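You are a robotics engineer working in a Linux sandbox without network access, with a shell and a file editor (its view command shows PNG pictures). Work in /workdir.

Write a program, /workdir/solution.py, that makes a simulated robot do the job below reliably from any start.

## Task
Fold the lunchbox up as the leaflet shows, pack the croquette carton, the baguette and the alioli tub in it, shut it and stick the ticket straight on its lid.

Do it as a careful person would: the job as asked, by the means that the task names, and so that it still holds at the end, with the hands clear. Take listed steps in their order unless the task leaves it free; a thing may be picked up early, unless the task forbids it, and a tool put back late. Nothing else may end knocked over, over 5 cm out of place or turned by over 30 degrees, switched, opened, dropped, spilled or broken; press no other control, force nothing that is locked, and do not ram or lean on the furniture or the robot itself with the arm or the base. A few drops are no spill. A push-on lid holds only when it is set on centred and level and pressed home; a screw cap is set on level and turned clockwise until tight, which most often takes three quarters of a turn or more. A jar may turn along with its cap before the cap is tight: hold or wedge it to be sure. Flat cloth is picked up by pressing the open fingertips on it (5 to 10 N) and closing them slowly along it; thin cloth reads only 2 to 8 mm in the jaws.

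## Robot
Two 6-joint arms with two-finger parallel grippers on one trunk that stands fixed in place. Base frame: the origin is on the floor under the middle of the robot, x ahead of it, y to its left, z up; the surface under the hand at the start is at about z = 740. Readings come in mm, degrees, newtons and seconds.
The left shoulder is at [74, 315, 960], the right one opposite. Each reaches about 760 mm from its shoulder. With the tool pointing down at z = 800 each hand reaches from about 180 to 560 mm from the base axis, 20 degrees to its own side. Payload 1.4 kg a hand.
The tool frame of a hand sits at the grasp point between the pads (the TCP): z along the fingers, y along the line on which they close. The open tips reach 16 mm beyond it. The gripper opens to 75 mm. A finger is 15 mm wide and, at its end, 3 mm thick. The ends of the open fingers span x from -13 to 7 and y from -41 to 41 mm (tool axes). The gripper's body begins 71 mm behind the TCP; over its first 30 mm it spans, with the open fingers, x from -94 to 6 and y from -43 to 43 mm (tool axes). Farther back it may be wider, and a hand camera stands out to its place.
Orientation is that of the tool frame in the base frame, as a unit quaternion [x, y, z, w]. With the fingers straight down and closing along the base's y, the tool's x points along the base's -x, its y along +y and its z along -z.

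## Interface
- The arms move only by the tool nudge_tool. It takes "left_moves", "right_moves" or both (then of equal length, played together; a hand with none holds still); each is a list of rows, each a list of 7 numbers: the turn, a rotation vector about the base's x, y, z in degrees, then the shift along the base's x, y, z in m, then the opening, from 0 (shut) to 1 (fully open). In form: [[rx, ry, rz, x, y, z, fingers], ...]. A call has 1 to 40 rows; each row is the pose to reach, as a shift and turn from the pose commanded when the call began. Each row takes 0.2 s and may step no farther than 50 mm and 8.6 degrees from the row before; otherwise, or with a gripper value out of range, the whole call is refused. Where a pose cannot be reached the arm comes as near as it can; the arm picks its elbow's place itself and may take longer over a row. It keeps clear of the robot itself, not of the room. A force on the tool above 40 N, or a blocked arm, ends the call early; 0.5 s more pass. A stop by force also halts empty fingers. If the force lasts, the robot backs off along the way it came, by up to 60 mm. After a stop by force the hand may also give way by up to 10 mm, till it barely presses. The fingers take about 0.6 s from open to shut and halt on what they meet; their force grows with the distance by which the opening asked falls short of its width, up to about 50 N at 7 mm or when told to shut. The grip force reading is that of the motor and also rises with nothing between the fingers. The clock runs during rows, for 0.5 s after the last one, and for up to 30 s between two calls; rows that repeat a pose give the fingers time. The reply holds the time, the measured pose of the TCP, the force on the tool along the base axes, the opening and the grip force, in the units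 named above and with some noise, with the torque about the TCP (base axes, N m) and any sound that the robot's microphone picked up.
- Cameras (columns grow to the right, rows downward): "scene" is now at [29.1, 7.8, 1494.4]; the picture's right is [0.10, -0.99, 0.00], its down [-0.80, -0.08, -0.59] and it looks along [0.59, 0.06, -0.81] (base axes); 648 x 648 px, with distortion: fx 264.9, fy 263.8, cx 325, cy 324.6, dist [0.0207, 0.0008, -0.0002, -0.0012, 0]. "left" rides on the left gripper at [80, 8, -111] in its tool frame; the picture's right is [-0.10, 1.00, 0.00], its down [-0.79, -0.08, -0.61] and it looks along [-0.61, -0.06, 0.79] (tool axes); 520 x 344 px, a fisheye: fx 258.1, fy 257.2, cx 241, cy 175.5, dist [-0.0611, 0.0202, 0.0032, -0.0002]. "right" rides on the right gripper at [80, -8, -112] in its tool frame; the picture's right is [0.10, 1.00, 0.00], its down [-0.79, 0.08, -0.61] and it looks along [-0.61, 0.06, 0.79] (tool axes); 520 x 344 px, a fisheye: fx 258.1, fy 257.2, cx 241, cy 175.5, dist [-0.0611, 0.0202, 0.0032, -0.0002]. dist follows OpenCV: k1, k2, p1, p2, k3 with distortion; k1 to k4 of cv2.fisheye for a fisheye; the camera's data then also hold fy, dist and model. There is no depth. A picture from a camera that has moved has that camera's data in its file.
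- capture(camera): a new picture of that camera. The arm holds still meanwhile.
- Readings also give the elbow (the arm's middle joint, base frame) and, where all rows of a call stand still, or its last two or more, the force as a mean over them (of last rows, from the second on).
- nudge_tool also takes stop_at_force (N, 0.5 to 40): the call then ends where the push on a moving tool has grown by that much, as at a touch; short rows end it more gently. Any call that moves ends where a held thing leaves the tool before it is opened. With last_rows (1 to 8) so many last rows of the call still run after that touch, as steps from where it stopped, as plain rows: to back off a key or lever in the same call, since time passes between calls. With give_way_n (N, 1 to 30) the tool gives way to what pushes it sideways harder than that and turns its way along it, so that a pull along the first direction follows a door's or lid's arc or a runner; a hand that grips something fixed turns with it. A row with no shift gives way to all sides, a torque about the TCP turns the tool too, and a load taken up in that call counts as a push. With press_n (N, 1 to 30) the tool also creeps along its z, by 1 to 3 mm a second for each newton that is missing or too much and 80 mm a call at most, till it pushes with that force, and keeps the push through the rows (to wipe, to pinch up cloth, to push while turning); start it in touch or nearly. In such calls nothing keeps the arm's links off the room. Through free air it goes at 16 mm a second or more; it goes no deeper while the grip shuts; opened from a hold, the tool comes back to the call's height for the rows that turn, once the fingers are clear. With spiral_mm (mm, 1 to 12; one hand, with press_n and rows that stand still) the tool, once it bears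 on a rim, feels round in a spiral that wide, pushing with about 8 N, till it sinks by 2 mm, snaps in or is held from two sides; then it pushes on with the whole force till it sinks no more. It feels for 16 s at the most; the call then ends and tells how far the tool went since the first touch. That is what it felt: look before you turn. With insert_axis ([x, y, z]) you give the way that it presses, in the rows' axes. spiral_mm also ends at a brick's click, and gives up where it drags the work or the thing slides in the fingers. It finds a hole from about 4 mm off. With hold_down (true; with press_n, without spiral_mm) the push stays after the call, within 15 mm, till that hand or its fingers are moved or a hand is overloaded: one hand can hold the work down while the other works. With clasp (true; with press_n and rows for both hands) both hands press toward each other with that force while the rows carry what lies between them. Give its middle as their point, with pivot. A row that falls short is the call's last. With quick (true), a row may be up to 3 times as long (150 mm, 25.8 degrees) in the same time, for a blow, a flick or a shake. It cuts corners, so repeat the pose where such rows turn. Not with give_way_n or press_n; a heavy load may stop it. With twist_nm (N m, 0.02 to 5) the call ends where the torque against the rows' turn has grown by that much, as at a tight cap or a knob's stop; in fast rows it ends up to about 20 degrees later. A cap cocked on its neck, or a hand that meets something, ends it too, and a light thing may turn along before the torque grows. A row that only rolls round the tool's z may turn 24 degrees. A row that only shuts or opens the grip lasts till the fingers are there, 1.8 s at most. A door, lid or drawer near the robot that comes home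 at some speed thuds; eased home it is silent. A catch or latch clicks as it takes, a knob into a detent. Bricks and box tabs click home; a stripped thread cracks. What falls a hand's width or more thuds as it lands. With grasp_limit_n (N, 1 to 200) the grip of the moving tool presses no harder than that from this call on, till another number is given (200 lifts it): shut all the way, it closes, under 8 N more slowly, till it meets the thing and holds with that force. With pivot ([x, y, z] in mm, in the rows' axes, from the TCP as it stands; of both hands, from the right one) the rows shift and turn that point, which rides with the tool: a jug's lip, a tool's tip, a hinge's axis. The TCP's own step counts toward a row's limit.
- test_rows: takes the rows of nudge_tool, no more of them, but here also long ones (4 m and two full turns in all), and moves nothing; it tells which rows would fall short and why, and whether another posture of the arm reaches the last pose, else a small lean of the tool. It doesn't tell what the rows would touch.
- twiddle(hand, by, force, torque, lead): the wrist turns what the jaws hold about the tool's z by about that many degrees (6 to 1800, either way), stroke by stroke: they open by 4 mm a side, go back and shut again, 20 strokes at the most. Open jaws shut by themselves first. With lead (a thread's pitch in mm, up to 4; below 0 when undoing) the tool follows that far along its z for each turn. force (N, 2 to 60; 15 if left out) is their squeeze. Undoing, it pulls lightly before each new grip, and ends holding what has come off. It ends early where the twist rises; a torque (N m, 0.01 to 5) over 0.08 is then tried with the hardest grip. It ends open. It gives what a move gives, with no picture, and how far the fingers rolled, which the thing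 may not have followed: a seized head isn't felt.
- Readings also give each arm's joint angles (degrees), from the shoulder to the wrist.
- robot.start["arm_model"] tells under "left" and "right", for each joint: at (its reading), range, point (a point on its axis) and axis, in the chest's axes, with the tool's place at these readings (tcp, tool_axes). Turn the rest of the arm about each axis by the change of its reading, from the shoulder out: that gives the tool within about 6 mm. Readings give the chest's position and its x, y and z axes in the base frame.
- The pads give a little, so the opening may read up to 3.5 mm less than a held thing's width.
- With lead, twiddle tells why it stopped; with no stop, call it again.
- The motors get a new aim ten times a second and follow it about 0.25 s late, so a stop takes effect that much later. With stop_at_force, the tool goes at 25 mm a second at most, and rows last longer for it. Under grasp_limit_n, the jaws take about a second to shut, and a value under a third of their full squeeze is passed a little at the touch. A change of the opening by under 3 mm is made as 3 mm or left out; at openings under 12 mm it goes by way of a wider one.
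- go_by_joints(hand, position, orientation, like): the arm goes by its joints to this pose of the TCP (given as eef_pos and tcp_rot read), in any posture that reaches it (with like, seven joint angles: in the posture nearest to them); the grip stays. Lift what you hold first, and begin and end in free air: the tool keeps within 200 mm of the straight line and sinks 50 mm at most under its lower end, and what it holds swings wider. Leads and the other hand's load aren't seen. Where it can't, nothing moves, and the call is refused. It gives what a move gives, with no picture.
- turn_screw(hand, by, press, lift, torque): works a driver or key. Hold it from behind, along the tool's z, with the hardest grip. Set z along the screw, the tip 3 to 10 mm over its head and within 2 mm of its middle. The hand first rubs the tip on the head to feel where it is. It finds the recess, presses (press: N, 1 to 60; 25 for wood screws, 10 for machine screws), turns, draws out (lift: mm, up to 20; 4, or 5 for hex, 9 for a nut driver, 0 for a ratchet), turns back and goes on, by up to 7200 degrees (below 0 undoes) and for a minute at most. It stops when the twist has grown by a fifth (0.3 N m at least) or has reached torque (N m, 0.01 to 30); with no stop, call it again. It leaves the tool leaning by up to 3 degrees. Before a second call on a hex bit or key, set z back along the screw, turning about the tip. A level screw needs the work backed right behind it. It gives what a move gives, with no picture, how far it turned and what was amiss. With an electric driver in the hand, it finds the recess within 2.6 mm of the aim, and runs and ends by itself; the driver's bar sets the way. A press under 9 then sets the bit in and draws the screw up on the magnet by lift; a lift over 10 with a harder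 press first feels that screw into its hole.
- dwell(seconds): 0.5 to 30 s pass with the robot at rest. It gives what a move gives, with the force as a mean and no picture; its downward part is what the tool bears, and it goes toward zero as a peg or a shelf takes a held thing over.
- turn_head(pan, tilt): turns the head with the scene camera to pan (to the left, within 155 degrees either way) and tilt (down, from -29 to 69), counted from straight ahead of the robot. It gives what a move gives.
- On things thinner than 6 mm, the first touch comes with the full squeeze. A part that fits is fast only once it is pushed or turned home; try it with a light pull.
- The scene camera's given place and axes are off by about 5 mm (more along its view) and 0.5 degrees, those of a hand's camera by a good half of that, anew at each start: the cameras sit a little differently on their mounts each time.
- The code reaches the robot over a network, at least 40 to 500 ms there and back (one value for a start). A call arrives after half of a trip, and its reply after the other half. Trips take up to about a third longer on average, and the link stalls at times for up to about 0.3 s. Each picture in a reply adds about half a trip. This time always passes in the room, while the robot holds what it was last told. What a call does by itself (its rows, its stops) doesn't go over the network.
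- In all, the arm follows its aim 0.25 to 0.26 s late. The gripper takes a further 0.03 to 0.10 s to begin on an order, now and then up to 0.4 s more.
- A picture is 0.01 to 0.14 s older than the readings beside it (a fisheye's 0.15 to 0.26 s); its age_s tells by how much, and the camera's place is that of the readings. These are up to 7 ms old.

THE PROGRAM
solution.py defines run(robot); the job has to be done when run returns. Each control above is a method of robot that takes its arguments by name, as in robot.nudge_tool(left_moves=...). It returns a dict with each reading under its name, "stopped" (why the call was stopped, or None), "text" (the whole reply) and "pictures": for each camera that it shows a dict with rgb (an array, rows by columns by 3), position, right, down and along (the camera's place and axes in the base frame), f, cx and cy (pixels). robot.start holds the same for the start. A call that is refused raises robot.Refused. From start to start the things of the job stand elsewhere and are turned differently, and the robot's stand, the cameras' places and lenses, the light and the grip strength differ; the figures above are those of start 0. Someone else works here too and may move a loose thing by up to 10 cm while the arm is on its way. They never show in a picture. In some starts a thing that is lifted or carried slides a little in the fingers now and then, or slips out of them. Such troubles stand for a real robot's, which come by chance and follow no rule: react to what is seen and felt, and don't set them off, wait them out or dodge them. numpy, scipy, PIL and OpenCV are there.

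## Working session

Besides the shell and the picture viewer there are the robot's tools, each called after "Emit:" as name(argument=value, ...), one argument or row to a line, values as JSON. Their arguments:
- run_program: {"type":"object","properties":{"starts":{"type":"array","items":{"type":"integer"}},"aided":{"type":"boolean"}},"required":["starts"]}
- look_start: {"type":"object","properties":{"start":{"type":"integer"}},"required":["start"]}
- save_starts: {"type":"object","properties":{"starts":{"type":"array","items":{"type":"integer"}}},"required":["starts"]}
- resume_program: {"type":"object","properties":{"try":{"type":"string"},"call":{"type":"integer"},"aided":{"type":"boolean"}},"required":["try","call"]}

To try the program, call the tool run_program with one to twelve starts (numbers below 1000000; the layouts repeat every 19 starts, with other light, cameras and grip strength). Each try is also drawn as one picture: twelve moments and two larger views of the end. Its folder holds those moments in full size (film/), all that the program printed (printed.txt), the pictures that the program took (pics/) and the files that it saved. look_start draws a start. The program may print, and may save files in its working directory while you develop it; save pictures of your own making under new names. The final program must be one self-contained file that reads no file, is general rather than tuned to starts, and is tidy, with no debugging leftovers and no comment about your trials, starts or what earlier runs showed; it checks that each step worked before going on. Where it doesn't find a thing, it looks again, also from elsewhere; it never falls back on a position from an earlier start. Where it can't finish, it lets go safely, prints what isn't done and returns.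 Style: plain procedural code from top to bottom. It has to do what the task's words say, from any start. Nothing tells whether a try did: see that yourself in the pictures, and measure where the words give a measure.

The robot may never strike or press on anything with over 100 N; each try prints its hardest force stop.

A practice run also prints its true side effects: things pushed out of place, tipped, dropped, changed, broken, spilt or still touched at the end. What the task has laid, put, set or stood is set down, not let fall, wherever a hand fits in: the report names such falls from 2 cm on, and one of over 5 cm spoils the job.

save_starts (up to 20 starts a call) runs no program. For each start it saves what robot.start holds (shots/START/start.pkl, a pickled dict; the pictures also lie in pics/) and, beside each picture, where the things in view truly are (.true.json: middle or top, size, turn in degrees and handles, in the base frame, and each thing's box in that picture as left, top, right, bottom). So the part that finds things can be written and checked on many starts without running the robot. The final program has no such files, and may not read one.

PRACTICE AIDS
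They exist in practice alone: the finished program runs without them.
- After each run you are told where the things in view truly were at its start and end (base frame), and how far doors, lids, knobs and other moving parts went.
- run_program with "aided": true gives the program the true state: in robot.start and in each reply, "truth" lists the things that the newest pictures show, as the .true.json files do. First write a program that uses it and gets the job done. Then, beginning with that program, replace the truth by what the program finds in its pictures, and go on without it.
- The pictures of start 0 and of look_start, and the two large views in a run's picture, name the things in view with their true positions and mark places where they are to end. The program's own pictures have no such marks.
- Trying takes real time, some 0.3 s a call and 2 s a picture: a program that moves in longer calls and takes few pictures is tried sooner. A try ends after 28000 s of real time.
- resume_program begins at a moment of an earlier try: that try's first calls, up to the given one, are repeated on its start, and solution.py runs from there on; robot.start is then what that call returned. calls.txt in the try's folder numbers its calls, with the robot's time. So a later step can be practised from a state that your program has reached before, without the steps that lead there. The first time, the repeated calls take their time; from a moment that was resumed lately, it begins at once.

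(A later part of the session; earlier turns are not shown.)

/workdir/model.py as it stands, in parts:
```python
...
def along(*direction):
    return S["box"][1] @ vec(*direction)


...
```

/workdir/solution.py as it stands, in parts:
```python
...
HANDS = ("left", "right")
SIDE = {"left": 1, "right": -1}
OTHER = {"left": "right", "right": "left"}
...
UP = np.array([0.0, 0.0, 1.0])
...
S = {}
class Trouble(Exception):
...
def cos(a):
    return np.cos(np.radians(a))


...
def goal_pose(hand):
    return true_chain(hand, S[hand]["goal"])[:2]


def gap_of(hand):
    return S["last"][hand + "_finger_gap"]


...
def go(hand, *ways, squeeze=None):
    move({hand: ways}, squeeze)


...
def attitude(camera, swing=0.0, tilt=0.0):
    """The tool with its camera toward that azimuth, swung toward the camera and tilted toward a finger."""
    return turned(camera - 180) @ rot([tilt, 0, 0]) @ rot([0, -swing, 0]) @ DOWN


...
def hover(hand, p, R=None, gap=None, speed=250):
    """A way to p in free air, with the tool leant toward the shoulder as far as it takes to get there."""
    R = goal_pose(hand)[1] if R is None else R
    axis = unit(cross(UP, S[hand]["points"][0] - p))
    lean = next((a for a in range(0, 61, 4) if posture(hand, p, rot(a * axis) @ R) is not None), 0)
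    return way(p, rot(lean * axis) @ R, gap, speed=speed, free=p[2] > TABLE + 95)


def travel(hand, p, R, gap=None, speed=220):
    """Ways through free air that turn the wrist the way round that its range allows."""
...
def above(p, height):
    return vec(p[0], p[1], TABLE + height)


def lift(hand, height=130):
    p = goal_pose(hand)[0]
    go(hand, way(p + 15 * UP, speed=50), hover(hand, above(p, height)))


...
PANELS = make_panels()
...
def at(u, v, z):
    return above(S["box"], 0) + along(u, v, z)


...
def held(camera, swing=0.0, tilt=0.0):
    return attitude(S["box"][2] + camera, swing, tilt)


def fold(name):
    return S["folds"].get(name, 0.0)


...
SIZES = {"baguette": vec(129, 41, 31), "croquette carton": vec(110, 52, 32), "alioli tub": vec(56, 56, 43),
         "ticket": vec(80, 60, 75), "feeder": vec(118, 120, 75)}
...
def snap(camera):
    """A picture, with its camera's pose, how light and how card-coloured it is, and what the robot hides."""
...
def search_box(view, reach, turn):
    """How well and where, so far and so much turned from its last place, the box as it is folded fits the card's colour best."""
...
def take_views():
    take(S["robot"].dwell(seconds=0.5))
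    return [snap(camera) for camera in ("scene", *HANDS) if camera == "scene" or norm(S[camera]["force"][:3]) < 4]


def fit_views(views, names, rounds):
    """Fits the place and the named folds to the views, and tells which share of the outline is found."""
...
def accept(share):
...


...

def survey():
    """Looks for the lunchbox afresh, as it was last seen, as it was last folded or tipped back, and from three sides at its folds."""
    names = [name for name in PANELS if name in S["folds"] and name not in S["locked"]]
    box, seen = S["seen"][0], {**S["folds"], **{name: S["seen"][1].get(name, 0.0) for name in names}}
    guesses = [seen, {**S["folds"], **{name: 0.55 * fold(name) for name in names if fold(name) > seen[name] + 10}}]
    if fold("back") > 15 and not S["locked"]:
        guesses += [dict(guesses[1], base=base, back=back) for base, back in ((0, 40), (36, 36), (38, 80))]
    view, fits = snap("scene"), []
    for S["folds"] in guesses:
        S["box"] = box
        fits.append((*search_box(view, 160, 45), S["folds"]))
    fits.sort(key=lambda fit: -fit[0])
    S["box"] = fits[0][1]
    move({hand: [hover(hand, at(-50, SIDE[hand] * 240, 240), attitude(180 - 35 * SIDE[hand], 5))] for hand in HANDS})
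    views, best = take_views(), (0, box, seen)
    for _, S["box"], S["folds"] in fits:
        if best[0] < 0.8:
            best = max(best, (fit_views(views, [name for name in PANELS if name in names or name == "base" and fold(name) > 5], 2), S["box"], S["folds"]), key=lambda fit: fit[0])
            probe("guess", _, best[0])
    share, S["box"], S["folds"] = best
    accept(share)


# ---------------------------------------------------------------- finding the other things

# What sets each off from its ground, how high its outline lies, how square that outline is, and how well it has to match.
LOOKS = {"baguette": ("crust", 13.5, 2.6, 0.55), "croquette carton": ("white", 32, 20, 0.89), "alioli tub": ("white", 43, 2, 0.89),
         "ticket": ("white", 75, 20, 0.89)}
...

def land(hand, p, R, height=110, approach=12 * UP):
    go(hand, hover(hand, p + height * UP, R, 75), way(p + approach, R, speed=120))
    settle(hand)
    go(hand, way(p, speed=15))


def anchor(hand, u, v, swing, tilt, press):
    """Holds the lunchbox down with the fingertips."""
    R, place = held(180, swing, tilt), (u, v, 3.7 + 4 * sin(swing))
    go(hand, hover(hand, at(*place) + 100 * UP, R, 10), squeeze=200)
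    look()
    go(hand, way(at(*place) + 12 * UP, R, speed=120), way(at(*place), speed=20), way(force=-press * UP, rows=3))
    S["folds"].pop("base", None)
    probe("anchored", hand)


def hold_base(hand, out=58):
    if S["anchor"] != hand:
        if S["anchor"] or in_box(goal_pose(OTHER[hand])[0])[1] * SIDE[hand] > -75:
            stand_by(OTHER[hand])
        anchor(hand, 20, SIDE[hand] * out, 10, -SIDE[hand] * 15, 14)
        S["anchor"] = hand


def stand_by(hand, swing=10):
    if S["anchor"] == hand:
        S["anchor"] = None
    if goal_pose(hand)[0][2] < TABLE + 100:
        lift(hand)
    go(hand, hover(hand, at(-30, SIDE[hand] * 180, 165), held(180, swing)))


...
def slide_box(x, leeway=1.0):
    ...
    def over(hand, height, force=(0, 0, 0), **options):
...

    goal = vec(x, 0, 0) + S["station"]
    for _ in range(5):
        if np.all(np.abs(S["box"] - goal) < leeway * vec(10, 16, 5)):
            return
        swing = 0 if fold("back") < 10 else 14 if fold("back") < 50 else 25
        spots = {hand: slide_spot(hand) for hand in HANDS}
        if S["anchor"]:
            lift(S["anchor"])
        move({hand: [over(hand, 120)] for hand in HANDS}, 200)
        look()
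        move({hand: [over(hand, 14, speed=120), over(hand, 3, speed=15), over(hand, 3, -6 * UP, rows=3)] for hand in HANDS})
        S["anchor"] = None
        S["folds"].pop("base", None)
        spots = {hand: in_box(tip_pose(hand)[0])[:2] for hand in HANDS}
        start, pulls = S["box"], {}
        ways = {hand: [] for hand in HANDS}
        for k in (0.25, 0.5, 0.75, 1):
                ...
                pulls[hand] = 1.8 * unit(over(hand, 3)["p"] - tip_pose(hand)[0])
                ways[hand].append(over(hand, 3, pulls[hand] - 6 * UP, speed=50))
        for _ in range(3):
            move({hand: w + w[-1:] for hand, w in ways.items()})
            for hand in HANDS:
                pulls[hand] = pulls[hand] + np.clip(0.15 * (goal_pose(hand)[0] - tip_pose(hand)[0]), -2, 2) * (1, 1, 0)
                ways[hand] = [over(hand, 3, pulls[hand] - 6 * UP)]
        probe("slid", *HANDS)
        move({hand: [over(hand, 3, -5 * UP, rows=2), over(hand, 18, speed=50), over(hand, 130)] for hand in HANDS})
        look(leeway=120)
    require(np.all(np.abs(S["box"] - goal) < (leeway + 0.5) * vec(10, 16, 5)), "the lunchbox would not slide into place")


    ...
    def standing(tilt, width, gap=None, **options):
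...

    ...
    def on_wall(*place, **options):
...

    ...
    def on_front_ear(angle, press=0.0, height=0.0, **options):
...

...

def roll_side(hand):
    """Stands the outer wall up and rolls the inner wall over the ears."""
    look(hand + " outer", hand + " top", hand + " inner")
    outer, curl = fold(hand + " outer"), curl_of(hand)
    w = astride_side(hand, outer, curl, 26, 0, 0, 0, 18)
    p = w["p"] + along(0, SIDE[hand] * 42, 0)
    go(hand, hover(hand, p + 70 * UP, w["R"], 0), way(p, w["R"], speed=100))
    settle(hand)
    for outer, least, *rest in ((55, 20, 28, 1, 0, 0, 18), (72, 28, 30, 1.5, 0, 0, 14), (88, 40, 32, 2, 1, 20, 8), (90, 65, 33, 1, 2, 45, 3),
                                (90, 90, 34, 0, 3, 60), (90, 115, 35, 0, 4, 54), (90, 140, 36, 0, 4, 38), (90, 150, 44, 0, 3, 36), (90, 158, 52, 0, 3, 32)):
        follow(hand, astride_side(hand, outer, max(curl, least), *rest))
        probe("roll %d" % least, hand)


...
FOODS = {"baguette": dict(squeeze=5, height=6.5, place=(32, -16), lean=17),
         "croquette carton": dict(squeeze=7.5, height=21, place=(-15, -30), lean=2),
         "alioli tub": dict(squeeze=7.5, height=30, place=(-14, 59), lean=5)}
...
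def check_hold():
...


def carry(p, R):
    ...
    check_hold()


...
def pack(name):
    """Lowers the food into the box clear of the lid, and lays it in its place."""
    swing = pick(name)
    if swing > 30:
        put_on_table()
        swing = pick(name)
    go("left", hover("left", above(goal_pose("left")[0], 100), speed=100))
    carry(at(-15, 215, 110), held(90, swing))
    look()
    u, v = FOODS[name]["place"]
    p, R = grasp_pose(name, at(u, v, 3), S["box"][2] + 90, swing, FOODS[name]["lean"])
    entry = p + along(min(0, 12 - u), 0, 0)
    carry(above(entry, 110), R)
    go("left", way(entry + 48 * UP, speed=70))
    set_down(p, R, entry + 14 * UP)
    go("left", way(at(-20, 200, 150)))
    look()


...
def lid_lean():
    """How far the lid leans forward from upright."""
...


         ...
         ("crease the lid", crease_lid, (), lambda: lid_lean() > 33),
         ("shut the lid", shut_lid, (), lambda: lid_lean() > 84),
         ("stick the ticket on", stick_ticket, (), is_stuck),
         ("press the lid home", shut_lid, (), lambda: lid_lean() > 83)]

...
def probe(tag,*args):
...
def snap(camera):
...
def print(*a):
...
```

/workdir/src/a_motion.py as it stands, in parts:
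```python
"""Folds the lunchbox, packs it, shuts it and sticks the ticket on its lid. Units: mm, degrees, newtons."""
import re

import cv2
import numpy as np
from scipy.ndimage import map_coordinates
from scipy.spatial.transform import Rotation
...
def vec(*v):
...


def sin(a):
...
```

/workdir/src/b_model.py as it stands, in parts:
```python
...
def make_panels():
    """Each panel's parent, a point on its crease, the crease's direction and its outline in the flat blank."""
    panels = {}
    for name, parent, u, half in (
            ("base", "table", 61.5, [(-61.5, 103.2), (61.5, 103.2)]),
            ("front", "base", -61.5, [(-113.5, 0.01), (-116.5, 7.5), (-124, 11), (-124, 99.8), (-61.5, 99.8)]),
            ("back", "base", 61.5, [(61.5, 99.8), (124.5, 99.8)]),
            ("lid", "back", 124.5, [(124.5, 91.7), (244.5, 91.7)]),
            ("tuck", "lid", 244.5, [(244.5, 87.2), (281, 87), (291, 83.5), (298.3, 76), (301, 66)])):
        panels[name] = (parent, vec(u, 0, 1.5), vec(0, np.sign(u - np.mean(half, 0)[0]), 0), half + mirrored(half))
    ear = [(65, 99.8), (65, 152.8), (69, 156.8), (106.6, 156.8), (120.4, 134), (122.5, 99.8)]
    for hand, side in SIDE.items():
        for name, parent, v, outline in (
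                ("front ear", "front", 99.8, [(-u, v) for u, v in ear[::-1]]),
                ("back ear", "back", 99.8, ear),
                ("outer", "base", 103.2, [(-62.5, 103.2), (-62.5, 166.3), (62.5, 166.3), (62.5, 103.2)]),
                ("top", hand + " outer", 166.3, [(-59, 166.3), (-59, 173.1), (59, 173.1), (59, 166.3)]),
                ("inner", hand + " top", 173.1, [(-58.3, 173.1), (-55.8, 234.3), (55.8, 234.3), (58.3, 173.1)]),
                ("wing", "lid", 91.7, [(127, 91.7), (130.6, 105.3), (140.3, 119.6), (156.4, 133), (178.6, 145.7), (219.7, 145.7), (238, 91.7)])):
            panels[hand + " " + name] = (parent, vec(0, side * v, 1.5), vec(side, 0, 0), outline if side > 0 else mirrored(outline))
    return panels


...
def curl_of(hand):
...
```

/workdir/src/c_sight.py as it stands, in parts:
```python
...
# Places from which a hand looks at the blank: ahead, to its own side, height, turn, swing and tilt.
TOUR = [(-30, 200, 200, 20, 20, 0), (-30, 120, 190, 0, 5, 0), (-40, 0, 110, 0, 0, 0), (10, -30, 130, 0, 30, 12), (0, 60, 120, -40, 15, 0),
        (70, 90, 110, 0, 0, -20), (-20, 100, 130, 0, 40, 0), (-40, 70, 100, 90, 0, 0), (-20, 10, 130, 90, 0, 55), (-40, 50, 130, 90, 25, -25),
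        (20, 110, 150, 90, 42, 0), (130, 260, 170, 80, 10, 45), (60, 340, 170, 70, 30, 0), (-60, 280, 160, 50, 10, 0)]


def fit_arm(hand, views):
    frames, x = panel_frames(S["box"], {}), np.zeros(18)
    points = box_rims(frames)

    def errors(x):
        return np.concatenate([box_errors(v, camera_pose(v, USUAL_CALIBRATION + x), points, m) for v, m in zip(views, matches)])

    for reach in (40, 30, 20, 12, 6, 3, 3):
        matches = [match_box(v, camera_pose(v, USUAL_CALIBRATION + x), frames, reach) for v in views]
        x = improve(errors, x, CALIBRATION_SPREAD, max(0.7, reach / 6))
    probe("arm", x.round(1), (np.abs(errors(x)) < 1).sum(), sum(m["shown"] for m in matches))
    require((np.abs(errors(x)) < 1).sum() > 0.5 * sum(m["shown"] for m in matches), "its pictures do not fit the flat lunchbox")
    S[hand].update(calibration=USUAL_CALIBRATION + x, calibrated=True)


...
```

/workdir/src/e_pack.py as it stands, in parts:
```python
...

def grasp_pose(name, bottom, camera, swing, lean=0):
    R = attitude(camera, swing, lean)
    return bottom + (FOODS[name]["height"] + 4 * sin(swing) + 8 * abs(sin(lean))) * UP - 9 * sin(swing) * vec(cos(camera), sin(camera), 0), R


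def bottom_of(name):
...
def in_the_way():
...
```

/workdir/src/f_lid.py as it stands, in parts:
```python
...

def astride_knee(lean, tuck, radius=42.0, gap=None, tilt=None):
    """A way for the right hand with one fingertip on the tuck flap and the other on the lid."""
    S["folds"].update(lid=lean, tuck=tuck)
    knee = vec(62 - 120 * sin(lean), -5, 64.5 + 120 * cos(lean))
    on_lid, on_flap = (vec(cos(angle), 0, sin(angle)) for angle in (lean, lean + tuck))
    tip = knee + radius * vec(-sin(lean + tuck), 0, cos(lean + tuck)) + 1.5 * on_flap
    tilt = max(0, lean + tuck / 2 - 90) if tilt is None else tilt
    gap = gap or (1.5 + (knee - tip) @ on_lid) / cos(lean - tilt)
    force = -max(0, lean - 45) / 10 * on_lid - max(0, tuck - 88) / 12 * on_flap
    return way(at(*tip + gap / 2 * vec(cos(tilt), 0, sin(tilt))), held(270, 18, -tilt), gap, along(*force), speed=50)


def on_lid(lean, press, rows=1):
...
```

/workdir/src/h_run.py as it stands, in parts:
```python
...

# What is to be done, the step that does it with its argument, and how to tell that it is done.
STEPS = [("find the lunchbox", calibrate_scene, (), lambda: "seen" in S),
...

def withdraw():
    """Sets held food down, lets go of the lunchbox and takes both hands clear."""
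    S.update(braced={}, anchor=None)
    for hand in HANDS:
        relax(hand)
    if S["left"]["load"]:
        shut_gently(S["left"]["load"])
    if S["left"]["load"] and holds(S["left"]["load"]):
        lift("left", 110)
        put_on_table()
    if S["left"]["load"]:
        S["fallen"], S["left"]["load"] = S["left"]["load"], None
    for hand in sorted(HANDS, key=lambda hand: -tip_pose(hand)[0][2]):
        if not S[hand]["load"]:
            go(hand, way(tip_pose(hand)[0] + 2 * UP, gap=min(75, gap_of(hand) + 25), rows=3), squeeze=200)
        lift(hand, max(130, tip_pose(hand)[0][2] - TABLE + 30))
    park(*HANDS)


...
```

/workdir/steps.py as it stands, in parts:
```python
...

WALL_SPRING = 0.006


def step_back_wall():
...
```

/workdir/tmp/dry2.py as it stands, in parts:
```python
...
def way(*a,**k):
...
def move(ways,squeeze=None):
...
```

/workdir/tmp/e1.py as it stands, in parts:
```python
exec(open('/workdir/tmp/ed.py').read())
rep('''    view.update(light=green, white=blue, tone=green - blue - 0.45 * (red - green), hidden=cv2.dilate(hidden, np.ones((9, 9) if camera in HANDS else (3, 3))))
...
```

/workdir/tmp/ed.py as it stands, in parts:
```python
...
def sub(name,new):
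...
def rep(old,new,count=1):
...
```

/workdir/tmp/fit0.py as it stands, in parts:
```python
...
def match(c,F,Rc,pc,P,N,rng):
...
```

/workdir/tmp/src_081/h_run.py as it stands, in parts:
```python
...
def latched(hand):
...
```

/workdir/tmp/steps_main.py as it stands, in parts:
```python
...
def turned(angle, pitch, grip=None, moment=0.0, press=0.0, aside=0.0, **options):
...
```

```bash
cd /workdir && cp runs/094_start23/data.pkl data/r/094_23.pkl && cat > tmp/e.py <<'E'
exec(open('tmp/ed.py').read())
rep('''def land(hand, p, R, height=110''','''def clear_height():
    """How high the fingertips pass over the lunchbox, which may tip back once its front wall is up."""
    return 170 if fold("front") > 30 else 120


def land(hand, p, R, height=110''')
rep("go(hand, hover(hand, at(*place) + 100 * UP, R, 10), squeeze=200)","go(hand, hover(hand, at(u, v, clear_height()), R, 10), squeeze=200)")
rep('''    if S["anchor"] != hand:
        if S["anchor"] or''','''    if S["anchor"] != hand:
        if S["anchor"]:
            stand_by(hand)
        if S["anchor"] or''')
rep('''        lift(hand)
    go(hand, hover(hand, at(-30''','''        lift(hand, clear_height())
    go(hand, hover(hand, at(-30''')
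rep('''            lift(S["anchor"])
        move({hand: [over(hand, 120)] for hand in HANDS}, 200)''','''            stand_by(OTHER[S["anchor"]])
            lift(S["anchor"], clear_height())
        move({hand: [over(hand, clear_height())] for hand in HANDS}, 200)''')
rep("over(hand, 18, speed=50), over(hand, 130)]","over(hand, 18, speed=50), over(hand, clear_height())]")
rep("lid_lean() > 84","lid_lean() > 85"); rep("lid_lean() > 83","lid_lean() > 85")
rep('''    carry(above(entry, 110), R)
    go("left", way(entry + 48 * UP, speed=70))
''','''    go("left", *travel("left", above(entry, height), R, speed=160), way(), way(entry + 42 * UP, speed=110))
    check_hold()
''')
rep('''    go("left", hover("left", above(goal_pose("left")[0], 100), speed=100))
    carry(at(-15, 215, 110), held(90, swing))
''','''    height = FOODS[name]["height"] + 72 + SIZES[name][0] / 7
    go("left", hover("left", above(goal_pose("left")[0], height - 18), speed=100))
    carry(at(-15, 215, height), held(90, swing))
''')
E
python3 tmp/e.py && python3 mk.py --final && awk 'length>140{print FILENAME":"FNR": "length}' solution.py | wc -l && awk 'length>150{print FNR": "$0}' solution.py; python3 -m pyflakes solution.py 2>&1 | head; cat tmp/dry2.py | head -60
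```

```text
16
858:             best = max(best, (fit_views(views, [name for name in PANELS if name in names or name == "base" and fold(name) > 5], 2), S["box"], S["folds"]), key=lambda fit: fit[0])
1158:         ways = [standing(tilt, min(gap_of("left") + 2, width - inset * (1 - cos(tilt + rest + 8) / cos(rest + 8)))) for tilt in tilts if low < tilt <= high]
1235:         go(hand, *[on_wall(outer, curl, 60, push + S["attempt"]) for outer, curl, push in ((2, 8, 7), (4, 18, 7.5), (6, 30, 7.5), (8, 40, 7), (9, 50, 6), (10, 58, 5))])
1273:     go("left", on_front_ear(rest, 3, speed=15), *[on_front_ear(angle, 7, speed=12) for angle in np.linspace(rest, 90, 4)], on_front_ear(90, 7, rows=3))
1295:                                 (90, 90, 34, 0, 3, 60), (90, 115, 35, 0, 4, 54), (90, 140, 36, 0, 4, 38), (90, 150, 44, 0, 3, 36), (90, 158, 52, 0, 3, 32)):
1344:     go("right", hover("right", p + along(-10, 0, 70), held(180, 30), 38), way(p, speed=60), way(gap=0, rows=4), way(force=-6 * UP, rows=2), squeeze=30)
python3.13: No module named pyflakes
# python3 tmp/dry2.py LAYOUTS CAL [limit] : offline reach / clearance check
import pickle,types,glob,sys
from scipy.spatial import cKDTree
L2={'__name__':'x'}; exec(open('tmp/lay2.py').read(),L2)
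for f in sorted(glob.glob('src/*.py')): exec(compile(open(f).read(),f,'exec'))
A=np.array; np.set_printoptions(precision=1,suppress=True,linewidth=200)
src=open('tmp/v1/dry.py').read(); exec(src[src.index('def hand_points'):src.index('REPORT={}')])
import functools; hand_points=functools.lru_cache(None)(hand_points)
REPORT={}; QR={}; PANELCHECK='-p' in sys.argv
def note(key,d,*info):
    if d<REPORT.get(key,(1e9,))[0]: REPORT[key]=(d,info)
def check_row(st,folds,moving):
    C={}
    for h,(q,gap,aim) in st.items():
        p,R=true_chain(h,q)[:2]; P,L=hand_points(round(gap),h); W=P@R.T+p; tip=in_box(p).round(); C[h]=(W,L,tip)
        if h not in moving: continue
        lo,hi=QR.get(h,(q,q)); QR[h]=(np.minimum(lo,q),np.maximum(hi,q))
        pc,Rc=chain(h,aim)[:2]; Wc=(P+TIP)@Rc.T+pc
        d=np.hypot(np.maximum(Wc[:,0]-160,0),np.maximum(np.maximum(780-Wc[:,2],Wc[:,2]-865),0)); i=d.argmin(); note((h,'PLATE'),d[i]-12,L[i],tip)
        m=L!='tip'; i=np.where(m)[0][W[m,2].argmin()]; note((h,'table'),W[i,2]-740+5,L[i],tip)
        for n in S['things']:
            if n not in S['packed'] and n!='ticket': 
                m2=(L!='tip')&(L!='finger') if n==S.get('target') else L!=''
                note((h,n),distance_to(n,W[m2]),tip)
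        if PANELCHECK:
            for (n,Pn),(R,t) in zip(PANELS.items(),panel_frames(S['box'],folds)):
                d=slab_dist((W[m]-t)@R,A(Pn[3])); i=d.argmin(); note((h,n),d[i],L[m][i],tip)
    if norm(C['left'][2]-C['right'][2])<400:
        d,i=cKDTree(C['left'][0]).query(C['right'][0]); j=d.argmin(); note(('both','HANDS'),d[j],C['right'][1][j],C['left'][1][i[j]],C['left'][2],C['right'][2])
        note(('both','LIMIT'),arm_gap(st['left'][2],st['right'][2])-10,C['left'][2],C['right'][2])
_way=way
def way(*a,**k):
    w=_way(*a,**k); w['folds']=dict(S['folds']); return w
def move(ways,squeeze=None):
    rows={}; S['braced']={}
    for h,ws in ways.items():
        rows[h]=[]; prev=dict(S['shown'])
        for w in ws:
            st=trace(h,[w]); aims=compensate(h,st)
            if w['p'] is not None: note((h,'MISS'),9-norm(true_chain(h,st[-1][0])[0]-w['p']),in_box(w['p']).round())
            for k,s in enumerate(st): rows[h].append((s[0],s[1],aims[k][0],{n:prev.get(n,0)+(v-prev.get(n,0))*(k+1)/len(st) for n,v in w['folds'].items()}))
            S[h].update(goal=st[-1][0],q=st[-1][0],gap=st[-1][1],force=st[-1][2],aim=aims[-1][0]); prev=w['folds']
    n=max(len(r) for r in rows.values()); S['t']+=0.2*n+0.9
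    for i in range(n):
        f=max(rows.values(),key=len)[i][3]
        check_row({h:(rows[h][min(i,len(rows[h])-1)][:3] if h in rows else (S[h]['q'],S[h]['gap'],S[h]['aim'])) for h in HANDS},f,rows)
    S['shown']=f
def settle(*a,**k): S['t']+=1.5
def relax(h): S[h]['force']=np.zeros(6)
def probe(tag,*a):
    if tag=='dragged':
        p=S['things'][S['target']]; g,R=goal_pose('left'); NOTES.append('drag %s %s'%(S['target'][:3],p.round().astype(int))); p[:2]=(g+10*unit(R[:,2]*[1,1,0]))[:2]
    if tag=='down' and goal_pose('left')[0][1]>200: NOTES.append('%s sw%d>%s'%(S['left']['load'][:3],S['left']['swing'],goal_pose('left')[0][:2].round().astype(int)))
def look(*a,**k): pass
def spot(hand,name): S['target']=name
def ticket_in_hand(): return 0,0
def aim_anew(h): pass
def take(r): pass
def find_things(*a): park(*HANDS)
def gap_of(h):
```

```bash
cd /workdir && cat > tmp/e.py <<'E'
exec(open('tmp/ed.py').read())
sub('survey','''
def survey():
    """Looks for the lunchbox afresh, as it was last seen, as it was last folded or tipped back, and from three sides at its folds."""
    names = [name for name in PANELS if name in S["folds"] and name not in S["locked"]]
    box, seen = S["seen"][0], {**S["folds"], **{name: S["seen"][1].get(name, 0.0) for name in names}}
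    guesses = [seen, {**S["folds"], **{name: 0.55 * fold(name) for name in names if fold(name) > seen[name] + 10}}]
    if fold("back") > 15 and not S["locked"]:
        guesses += [dict(guesses[1], base=base, back=back) for base, back in ((0, 40), (36, 36), (38, 80))]
    view, matches = snap("scene"), []
    for folds in guesses:
        S.update(box=box, folds=folds)
        matches.append((*search_box(view, 160, 45), folds))
    matches.sort(key=lambda match: -match[0])
    S["box"] = matches[0][1]
    move({hand: [hover(hand, at(-50, SIDE[hand] * 240, 240), attitude(180 - 35 * SIDE[hand], 5))] for hand in HANDS})
    views, best = take_views(), (0, box, seen)
    for _, box, folds in matches:
        S.update(box=box, folds=folds)
        share = fit_views(views, [name for name in PANELS if name in names or name == "base" and fold(name) > 5], 2)
        probe("guess", _, share)
        if share > best[0]:
            best = (share, S["box"], S["folds"])
        if share > 0.8:
            break
    share, S["box"], S["folds"] = best
    accept(share)
''')
rep('''        ways = [standing(tilt, min(gap_of("left") + 2, width - inset * (1 - cos(tilt + rest + 8) / cos(rest + 8)))) for tilt in tilts if low < tilt <= high]
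''','''        ways = [standing(tilt, min(gap_of("left") + 2, width - inset * (1 - cos(tilt + rest + 8) / cos(rest + 8))))
                for tilt in tilts if low < tilt <= high]
''')
rep('''        go(hand, *[on_wall(outer, curl, 60, push + S["attempt"]) for outer, curl, push in ((2, 8, 7), (4, 18, 7.5), (6, 30, 7.5), (8, 40, 7), (9, 50, 6), (10, 58, 5))])
''','''        go(hand, *[on_wall(outer, curl, 60, push + S["attempt"]) for outer, curl, push in (
            (2, 8, 7), (4, 18, 7.5), (6, 30, 7.5), (8, 40, 7), (9, 50, 6), (10, 58, 5))])
''')
rep('''np.linspace(rest, 90, 4)], on_front_ear(90, 7, rows=3))''','''np.linspace(rest, 90, 4)],
       on_front_ear(90, 7, rows=3))''')
rep('''    for outer, least, *rest in ((55, 20, 28, 1, 0, 0, 18), (72, 28, 30, 1.5, 0, 0, 14), (88, 40, 32, 2, 1, 20, 8), (90, 65, 33, 1, 2, 45, 3),
                                (90, 90, 34, 0, 3, 60), (90, 115, 35, 0, 4, 54), (90, 140, 36, 0, 4, 38), (90, 150, 44, 0, 3, 36), (90, 158, 52, 0, 3, 32)):
''','''    for outer, least, *rest in ROLL:
''')
rep('''def roll_side(hand):''','''# The stages of rolling a side: outer fold, curl, the fingertip's place on the inner wall, push, press, gap and lean.
ROLL = [(55, 20, 28, 1, 0, 0, 18), (72, 28, 30, 1.5, 0, 0, 14), (88, 40, 32, 2, 1, 20, 8), (90, 65, 33, 1, 2, 45, 3),
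        (90, 90, 34, 0, 3, 60, 0), (90, 115, 35, 0, 4, 54, 0), (90, 140, 36, 0, 4, 38, 0), (90, 150, 44, 0, 3, 36, 0),
        (90, 158, 52, 0, 3, 32, 0)]


def roll_side(hand):''')
rep('''way(p, speed=60), way(gap=0, rows=4), way(force=-6 * UP, rows=2), squeeze=30)''','''way(p, speed=60), way(gap=0, rows=4),
       way(force=-6 * UP, rows=2), squeeze=30)''')
E
python3 tmp/e.py; cat > tmp/lint.py <<'E'
import ast,builtins,re
s=open('solution.py').read(); t=ast.parse(s)
loads={n.id for n in ast.walk(t) if isinstance(n,ast.Name) and isinstance(n.ctx,ast.Load)}
top=set()
for n in t.body:
    if isinstance(n,(ast.FunctionDef,ast.ClassDef)): top.add(n.name)
    elif isinstance(n,ast.Assign): top|={m.id for x in n.targets for m in ast.walk(x) if isinstance(m,ast.Name)}
    elif isinstance(n,(ast.Import,ast.ImportFrom)): top|={a.asname or a.name for a in n.names}
print('unused top',top-loads-{'run'})
for f in t.body:
    if isinstance(f,ast.FunctionDef):
        st={n.id for n in ast.walk(f) if isinstance(n,ast.Name) and isinstance(n.ctx,ast.Store)}|{a.arg for a in ast.walk(f) if isinstance(a,ast.arg)}|{n.name for n in ast.walk(f) if isinstance(n,(ast.FunctionDef,ast.ExceptHandler)) and n is not f and n.name}
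        ld={n.id for n in ast.walk(f) if isinstance(n,ast.Name) and isinstance(n.ctx,ast.Load)}
        if st-ld-{'_'}: print(f.name,'unused',st-ld-{'_'})
        if ld-st-top-set(dir(builtins)): print(f.name,'UNDEFINED',ld-st-top-set(dir(builtins)))
        if st&top: print(f.name,'shadows',st&top)
for i,l in enumerate(s.split('\n')):
    if len(l)>140: print(i+1,l)
print(len(s.split('\n')),'lines')
E
python3 mk.py --final; python3 tmp/lint.py
```

```text
unused top set()
astride_knee shadows {'on_lid'}
439                 ("wing", "lid", 91.7, [(127, 91.7), (130.6, 105.3), (140.3, 119.6), (156.4, 133), (178.6, 145.7), (219.7, 145.7), (238, 91.7)])):
704         (70, 90, 110, 0, 0, -20), (-20, 100, 130, 0, 40, 0), (-40, 70, 100, 90, 0, 0), (-20, 10, 130, 90, 0, 55), (-40, 50, 130, 90, 25, -25),
1321     go(hand, *[astride_side(hand, 90, curl, 50, 0, 2, gap, rows=2) for curl, gap in ((164, 26), (170, 20), (175, 15), (180, 10))], squeeze=200)
1365             final = {hand + " " + name: angle for name, angle in (("outer", 90), ("top", 93), ("inner", 87), ("front ear", 90), ("back ear", 90))}
1434     return bottom + (FOODS[name]["height"] + 4 * sin(swing) + 8 * abs(sin(lean))) * UP - 9 * sin(swing) * vec(cos(camera), sin(camera), 0), R
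1461     touches = [(vec(ahead * cos(camera), ahead * sin(camera), SIZES[name][2] + 2), swing) for ahead in (-7, 8, 20) for swing in range(24, 61, 4)]
1889     go("right", way(goal_pose("right")[0] + along(2, 0, 6), gap=15, rows=3), way(at(-32, v, 79), speed=25), way(at(-50, v - 10, 79), speed=25))
1913          *[("fold the " + hand + " front ear", fold_front_ear, (hand,), lambda hand: fold(hand + " front ear") > 75) for hand in HANDS[::-1]],
1914          *[("crease the " + hand + " side", crease_side, (hand,), lambda hand: fold(hand + " outer") + curl_of(hand) / 3 > 22) for hand in HANDS],
1972 lines
```

```bash
cd /workdir && cat > tmp/e.py <<'E'
exec(open('tmp/ed.py').read())
rep('''("wing", "lid", 91.7, [(127, 91.7), (130.6, 105.3), (140.3, 119.6), (156.4, 133), (178.6, 145.7), (219.7, 145.7), (238, 91.7)])):''','''("wing", "lid", 91.7, wing)):''')
rep('''(120.4, 134), (122.5, 99.8)]
''','''(120.4, 134), (122.5, 99.8)]
    wing = [(127, 91.7), (130.6, 105.3), (140.3, 119.6), (156.4, 133), (178.6, 145.7), (219.7, 145.7), (238, 91.7)]
''')
s=open('src/c_sight.py').read(); a=s.index('TOUR = ['); b=s.index('\n\n\ndef fit_arm')
rep(s[a:b],'''TOUR = [(-30, 200, 200, 20, 20, 0), (-30, 120, 190, 0, 5, 0), (-40, 0, 110, 0, 0, 0), (10, -30, 130, 0, 30, 12),
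        (0, 60, 120, -40, 15, 0), (70, 90, 110, 0, 0, -20), (-20, 100, 130, 0, 40, 0), (-40, 70, 100, 90, 0, 0),
        (-20, 10, 130, 90, 0, 55), (-40, 50, 130, 90, 25, -25), (20, 110, 150, 90, 42, 0), (130, 260, 170, 80, 10, 45),
        (60, 340, 170, 70, 30, 0), (-60, 280, 160, 50, 10, 0)]''')
rep('''(175, 15), (180, 10))], squeeze=200)''','''(175, 15), (180, 10))],
       squeeze=200)''')
rep('''            final = {hand + " " + name: angle for name, angle in (("outer", 90), ("top", 93), ("inner", 87), ("front ear", 90), ("back ear", 90))}
''','''            final = {hand + " " + name: angle for name, angle in LATCHED_FOLDS.items()}
''')
rep('''WALL_SPRING = 0.006
''','''WALL_SPRING = 0.006
LATCHED_FOLDS = {"outer": 90, "top": 93, "inner": 87, "front ear": 90, "back ear": 90}
''')
sub('grasp_pose','''
def grasp_pose(name, bottom, camera, swing, lean=0):
    height = FOODS[name]["height"] + 4 * sin(swing) + 8 * abs(sin(lean))
    return bottom + turned(camera) @ vec(-9 * sin(swing), 0, height), attitude(camera, swing, lean)
''')
rep("[(vec(ahead * cos(camera), ahead * sin(camera), SIZES[name][2] + 2), swing)","[(turned(camera) @ vec(ahead, 0, SIZES[name][2] + 2), swing)")
rep('''way(at(-32, v, 79), speed=25), way(at(-50''','''way(at(-32, v, 79), speed=25),
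       way(at(-50''')
sub('astride_knee','''
def astride_knee(lean, tuck, radius=42.0, gap=None, tilt=None):
    """A way for the right hand with one fingertip on the tuck flap and the other on the lid."""
    S["folds"].update(lid=lean, tuck=tuck)
    knee = vec(62 - 120 * sin(lean), -5, 64.5 + 120 * cos(lean))
    off_lid, off_flap = (vec(cos(angle), 0, sin(angle)) for angle in (lean, lean + tuck))
    tip = knee + radius * vec(-sin(lean + tuck), 0, cos(lean + tuck)) + 1.5 * off_flap
    tilt = max(0, lean + tuck / 2 - 90) if tilt is None else tilt
    gap = gap or (1.5 + (knee - tip) @ off_lid) / cos(lean - tilt)
    force = -max(0, lean - 45) / 10 * off_lid - max(0, tuck - 88) / 12 * off_flap
    return way(at(*tip + gap / 2 * vec(cos(tilt), 0, sin(tilt))), held(270, 18, -tilt), gap, along(*force), speed=50)
''')
s=open('src/h_run.py').read(); a=s.index('# What is to be done'); b=s.index('\n\n\ndef withdraw')
rep(s[a:b],'''def is_found():
    return "seen" in S


def is_calibrated(hand):
    return "calibrated" in S[hand]


def is_clear():
    return "station" in S and not in_the_way()


def back_ear_stands(hand):
    return fold(hand + " back ear") > 78


def back_wall_is_creased():
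    return fold("back") > 26


def front_wall_is_creased():
    return fold("front") > 60


def front_ear_stands(hand):
    return fold(hand + " front ear") > 75


def side_is_creased(hand):
    return fold(hand + " outer") + curl_of(hand) / 3 > 22


def flaps_stand():
    return min(fold("left wing"), fold("right wing"), fold("tuck")) > 62


def lid_is_creased():
    return lid_lean() > 33


def lid_is_shut():
    return lid_lean() > 85


# What is to be done, the step that does it, its arguments, and how to tell that it is done.
STEPS = [("find the lunchbox", calibrate_scene, [], is_found),
         ("calibrate the left arm", calibrate_arm, ["left"], is_calibrated),
         ("calibrate the right arm", calibrate_arm, ["right"], is_calibrated),
         ("make room", clear_table, [], is_clear),
         ("fold the left back ear", fold_back_ear, ["left"], back_ear_stands),
         ("fold the right back ear", fold_back_ear, ["right"], back_ear_stands),
         ("crease the back wall", crease_back_wall, [], back_wall_is_creased),
         ("crease the front wall", crease_front_wall, [], front_wall_is_creased),
         ("fold the right front ear", fold_front_ear, ["right"], front_ear_stands),
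         ("fold the left front ear", fold_front_ear, ["left"], front_ear_stands),
         ("crease the left side", crease_side, ["left"], side_is_creased),
         ("crease the right side", crease_side, ["right"], side_is_creased),
         ("close the right side", close_first_side, ["right"], latched),
         ("close the left side", close_second_side, ["left"], latched),
         ("pack the baguette", pack, ["baguette"], is_packed),
         ("pack the croquette carton", pack, ["croquette carton"], is_packed),
         ("pack the alioli tub", pack, ["alioli tub"], is_packed),
         ("fold the lid's flaps", crease_lid_flaps, [], flaps_stand),
         ("crease the lid", crease_lid, [], lid_is_creased),
         ("shut the lid", shut_lid, [], lid_is_shut),
         ("stick the ticket on", stick_ticket, [], is_stuck),
         ("press the lid home", shut_lid, [], lid_is_shut)]'''.replace('close_first_side, ["right"], latched','close_right_side, [], right_side_holds').replace('close_second_side, ["left"], latched','close_left_side, [], left_side_holds').replace('def flaps_stand','''def right_side_holds():
    return latched("right")


def left_side_holds():
    return latched("left")


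def flaps_stand'''))
rep('''"""Folds the lunchbox, packs it, shuts it and sticks the ticket on its lid. Units: mm, degrees, newtons."""''','''"""Folds the lunchbox, packs it, shuts it and sticks the ticket on its lid.

The flat blank first serves to calibrate the cameras and the soft arms. From then on a model of its panels is fitted to the pictures
to tell where it lies and how far each crease is folded. The steps are listed in STEPS at the end; each is checked before the next.
Units: mm, degrees, newtons, and N m for moments.
"""''')
E
python3 tmp/e.py; python3 mk.py --final; python3 tmp/lint.py; OMP_NUM_THREADS=1 timeout 500 python3 tmp/dry2.py "7" 55 3 "[8,9,10,11,14,15,16]" 2>&1 | cut -c1-250 | tail -30
```

```text
unused top set()
2040 lines
Traceback (most recent call last):
  File "/workdir/tmp/dry2.py", line 87, in <module>
    for n in eval(sys.argv[1]): dry(n,int(sys.argv[2]),float(sys.argv[3]),eval(sys.argv[4]) if len(sys.argv)>4 and sys.argv[4]!='-p' else None)
             ~~~~^^^^^^^^^^^^^
TypeError: 'int' object is not iterable
```

```bash
cd /workdir && OMP_NUM_THREADS=1 timeout 500 python3 tmp/dry2.py "[7]" 55 3 2>&1 | cut -c1-220 | tail -32; python3 mk.py --cheat look,survey,things,spot && OMP_NUM_THREADS=1 timeout 500 python3 tmp/mock.py 9 | tail -5 | cut -c1-250; python3 mk.py --final
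```

```text
L7 s20 t915 b LIMIT -19 [ 22. -20.  67.] [-23. -20.  73.]
#1686 the right side sprang open
#1736 the left side sprang open
#1781 the left side sprang open
#1826 the left side sprang open
9 2530.6000000000226
```

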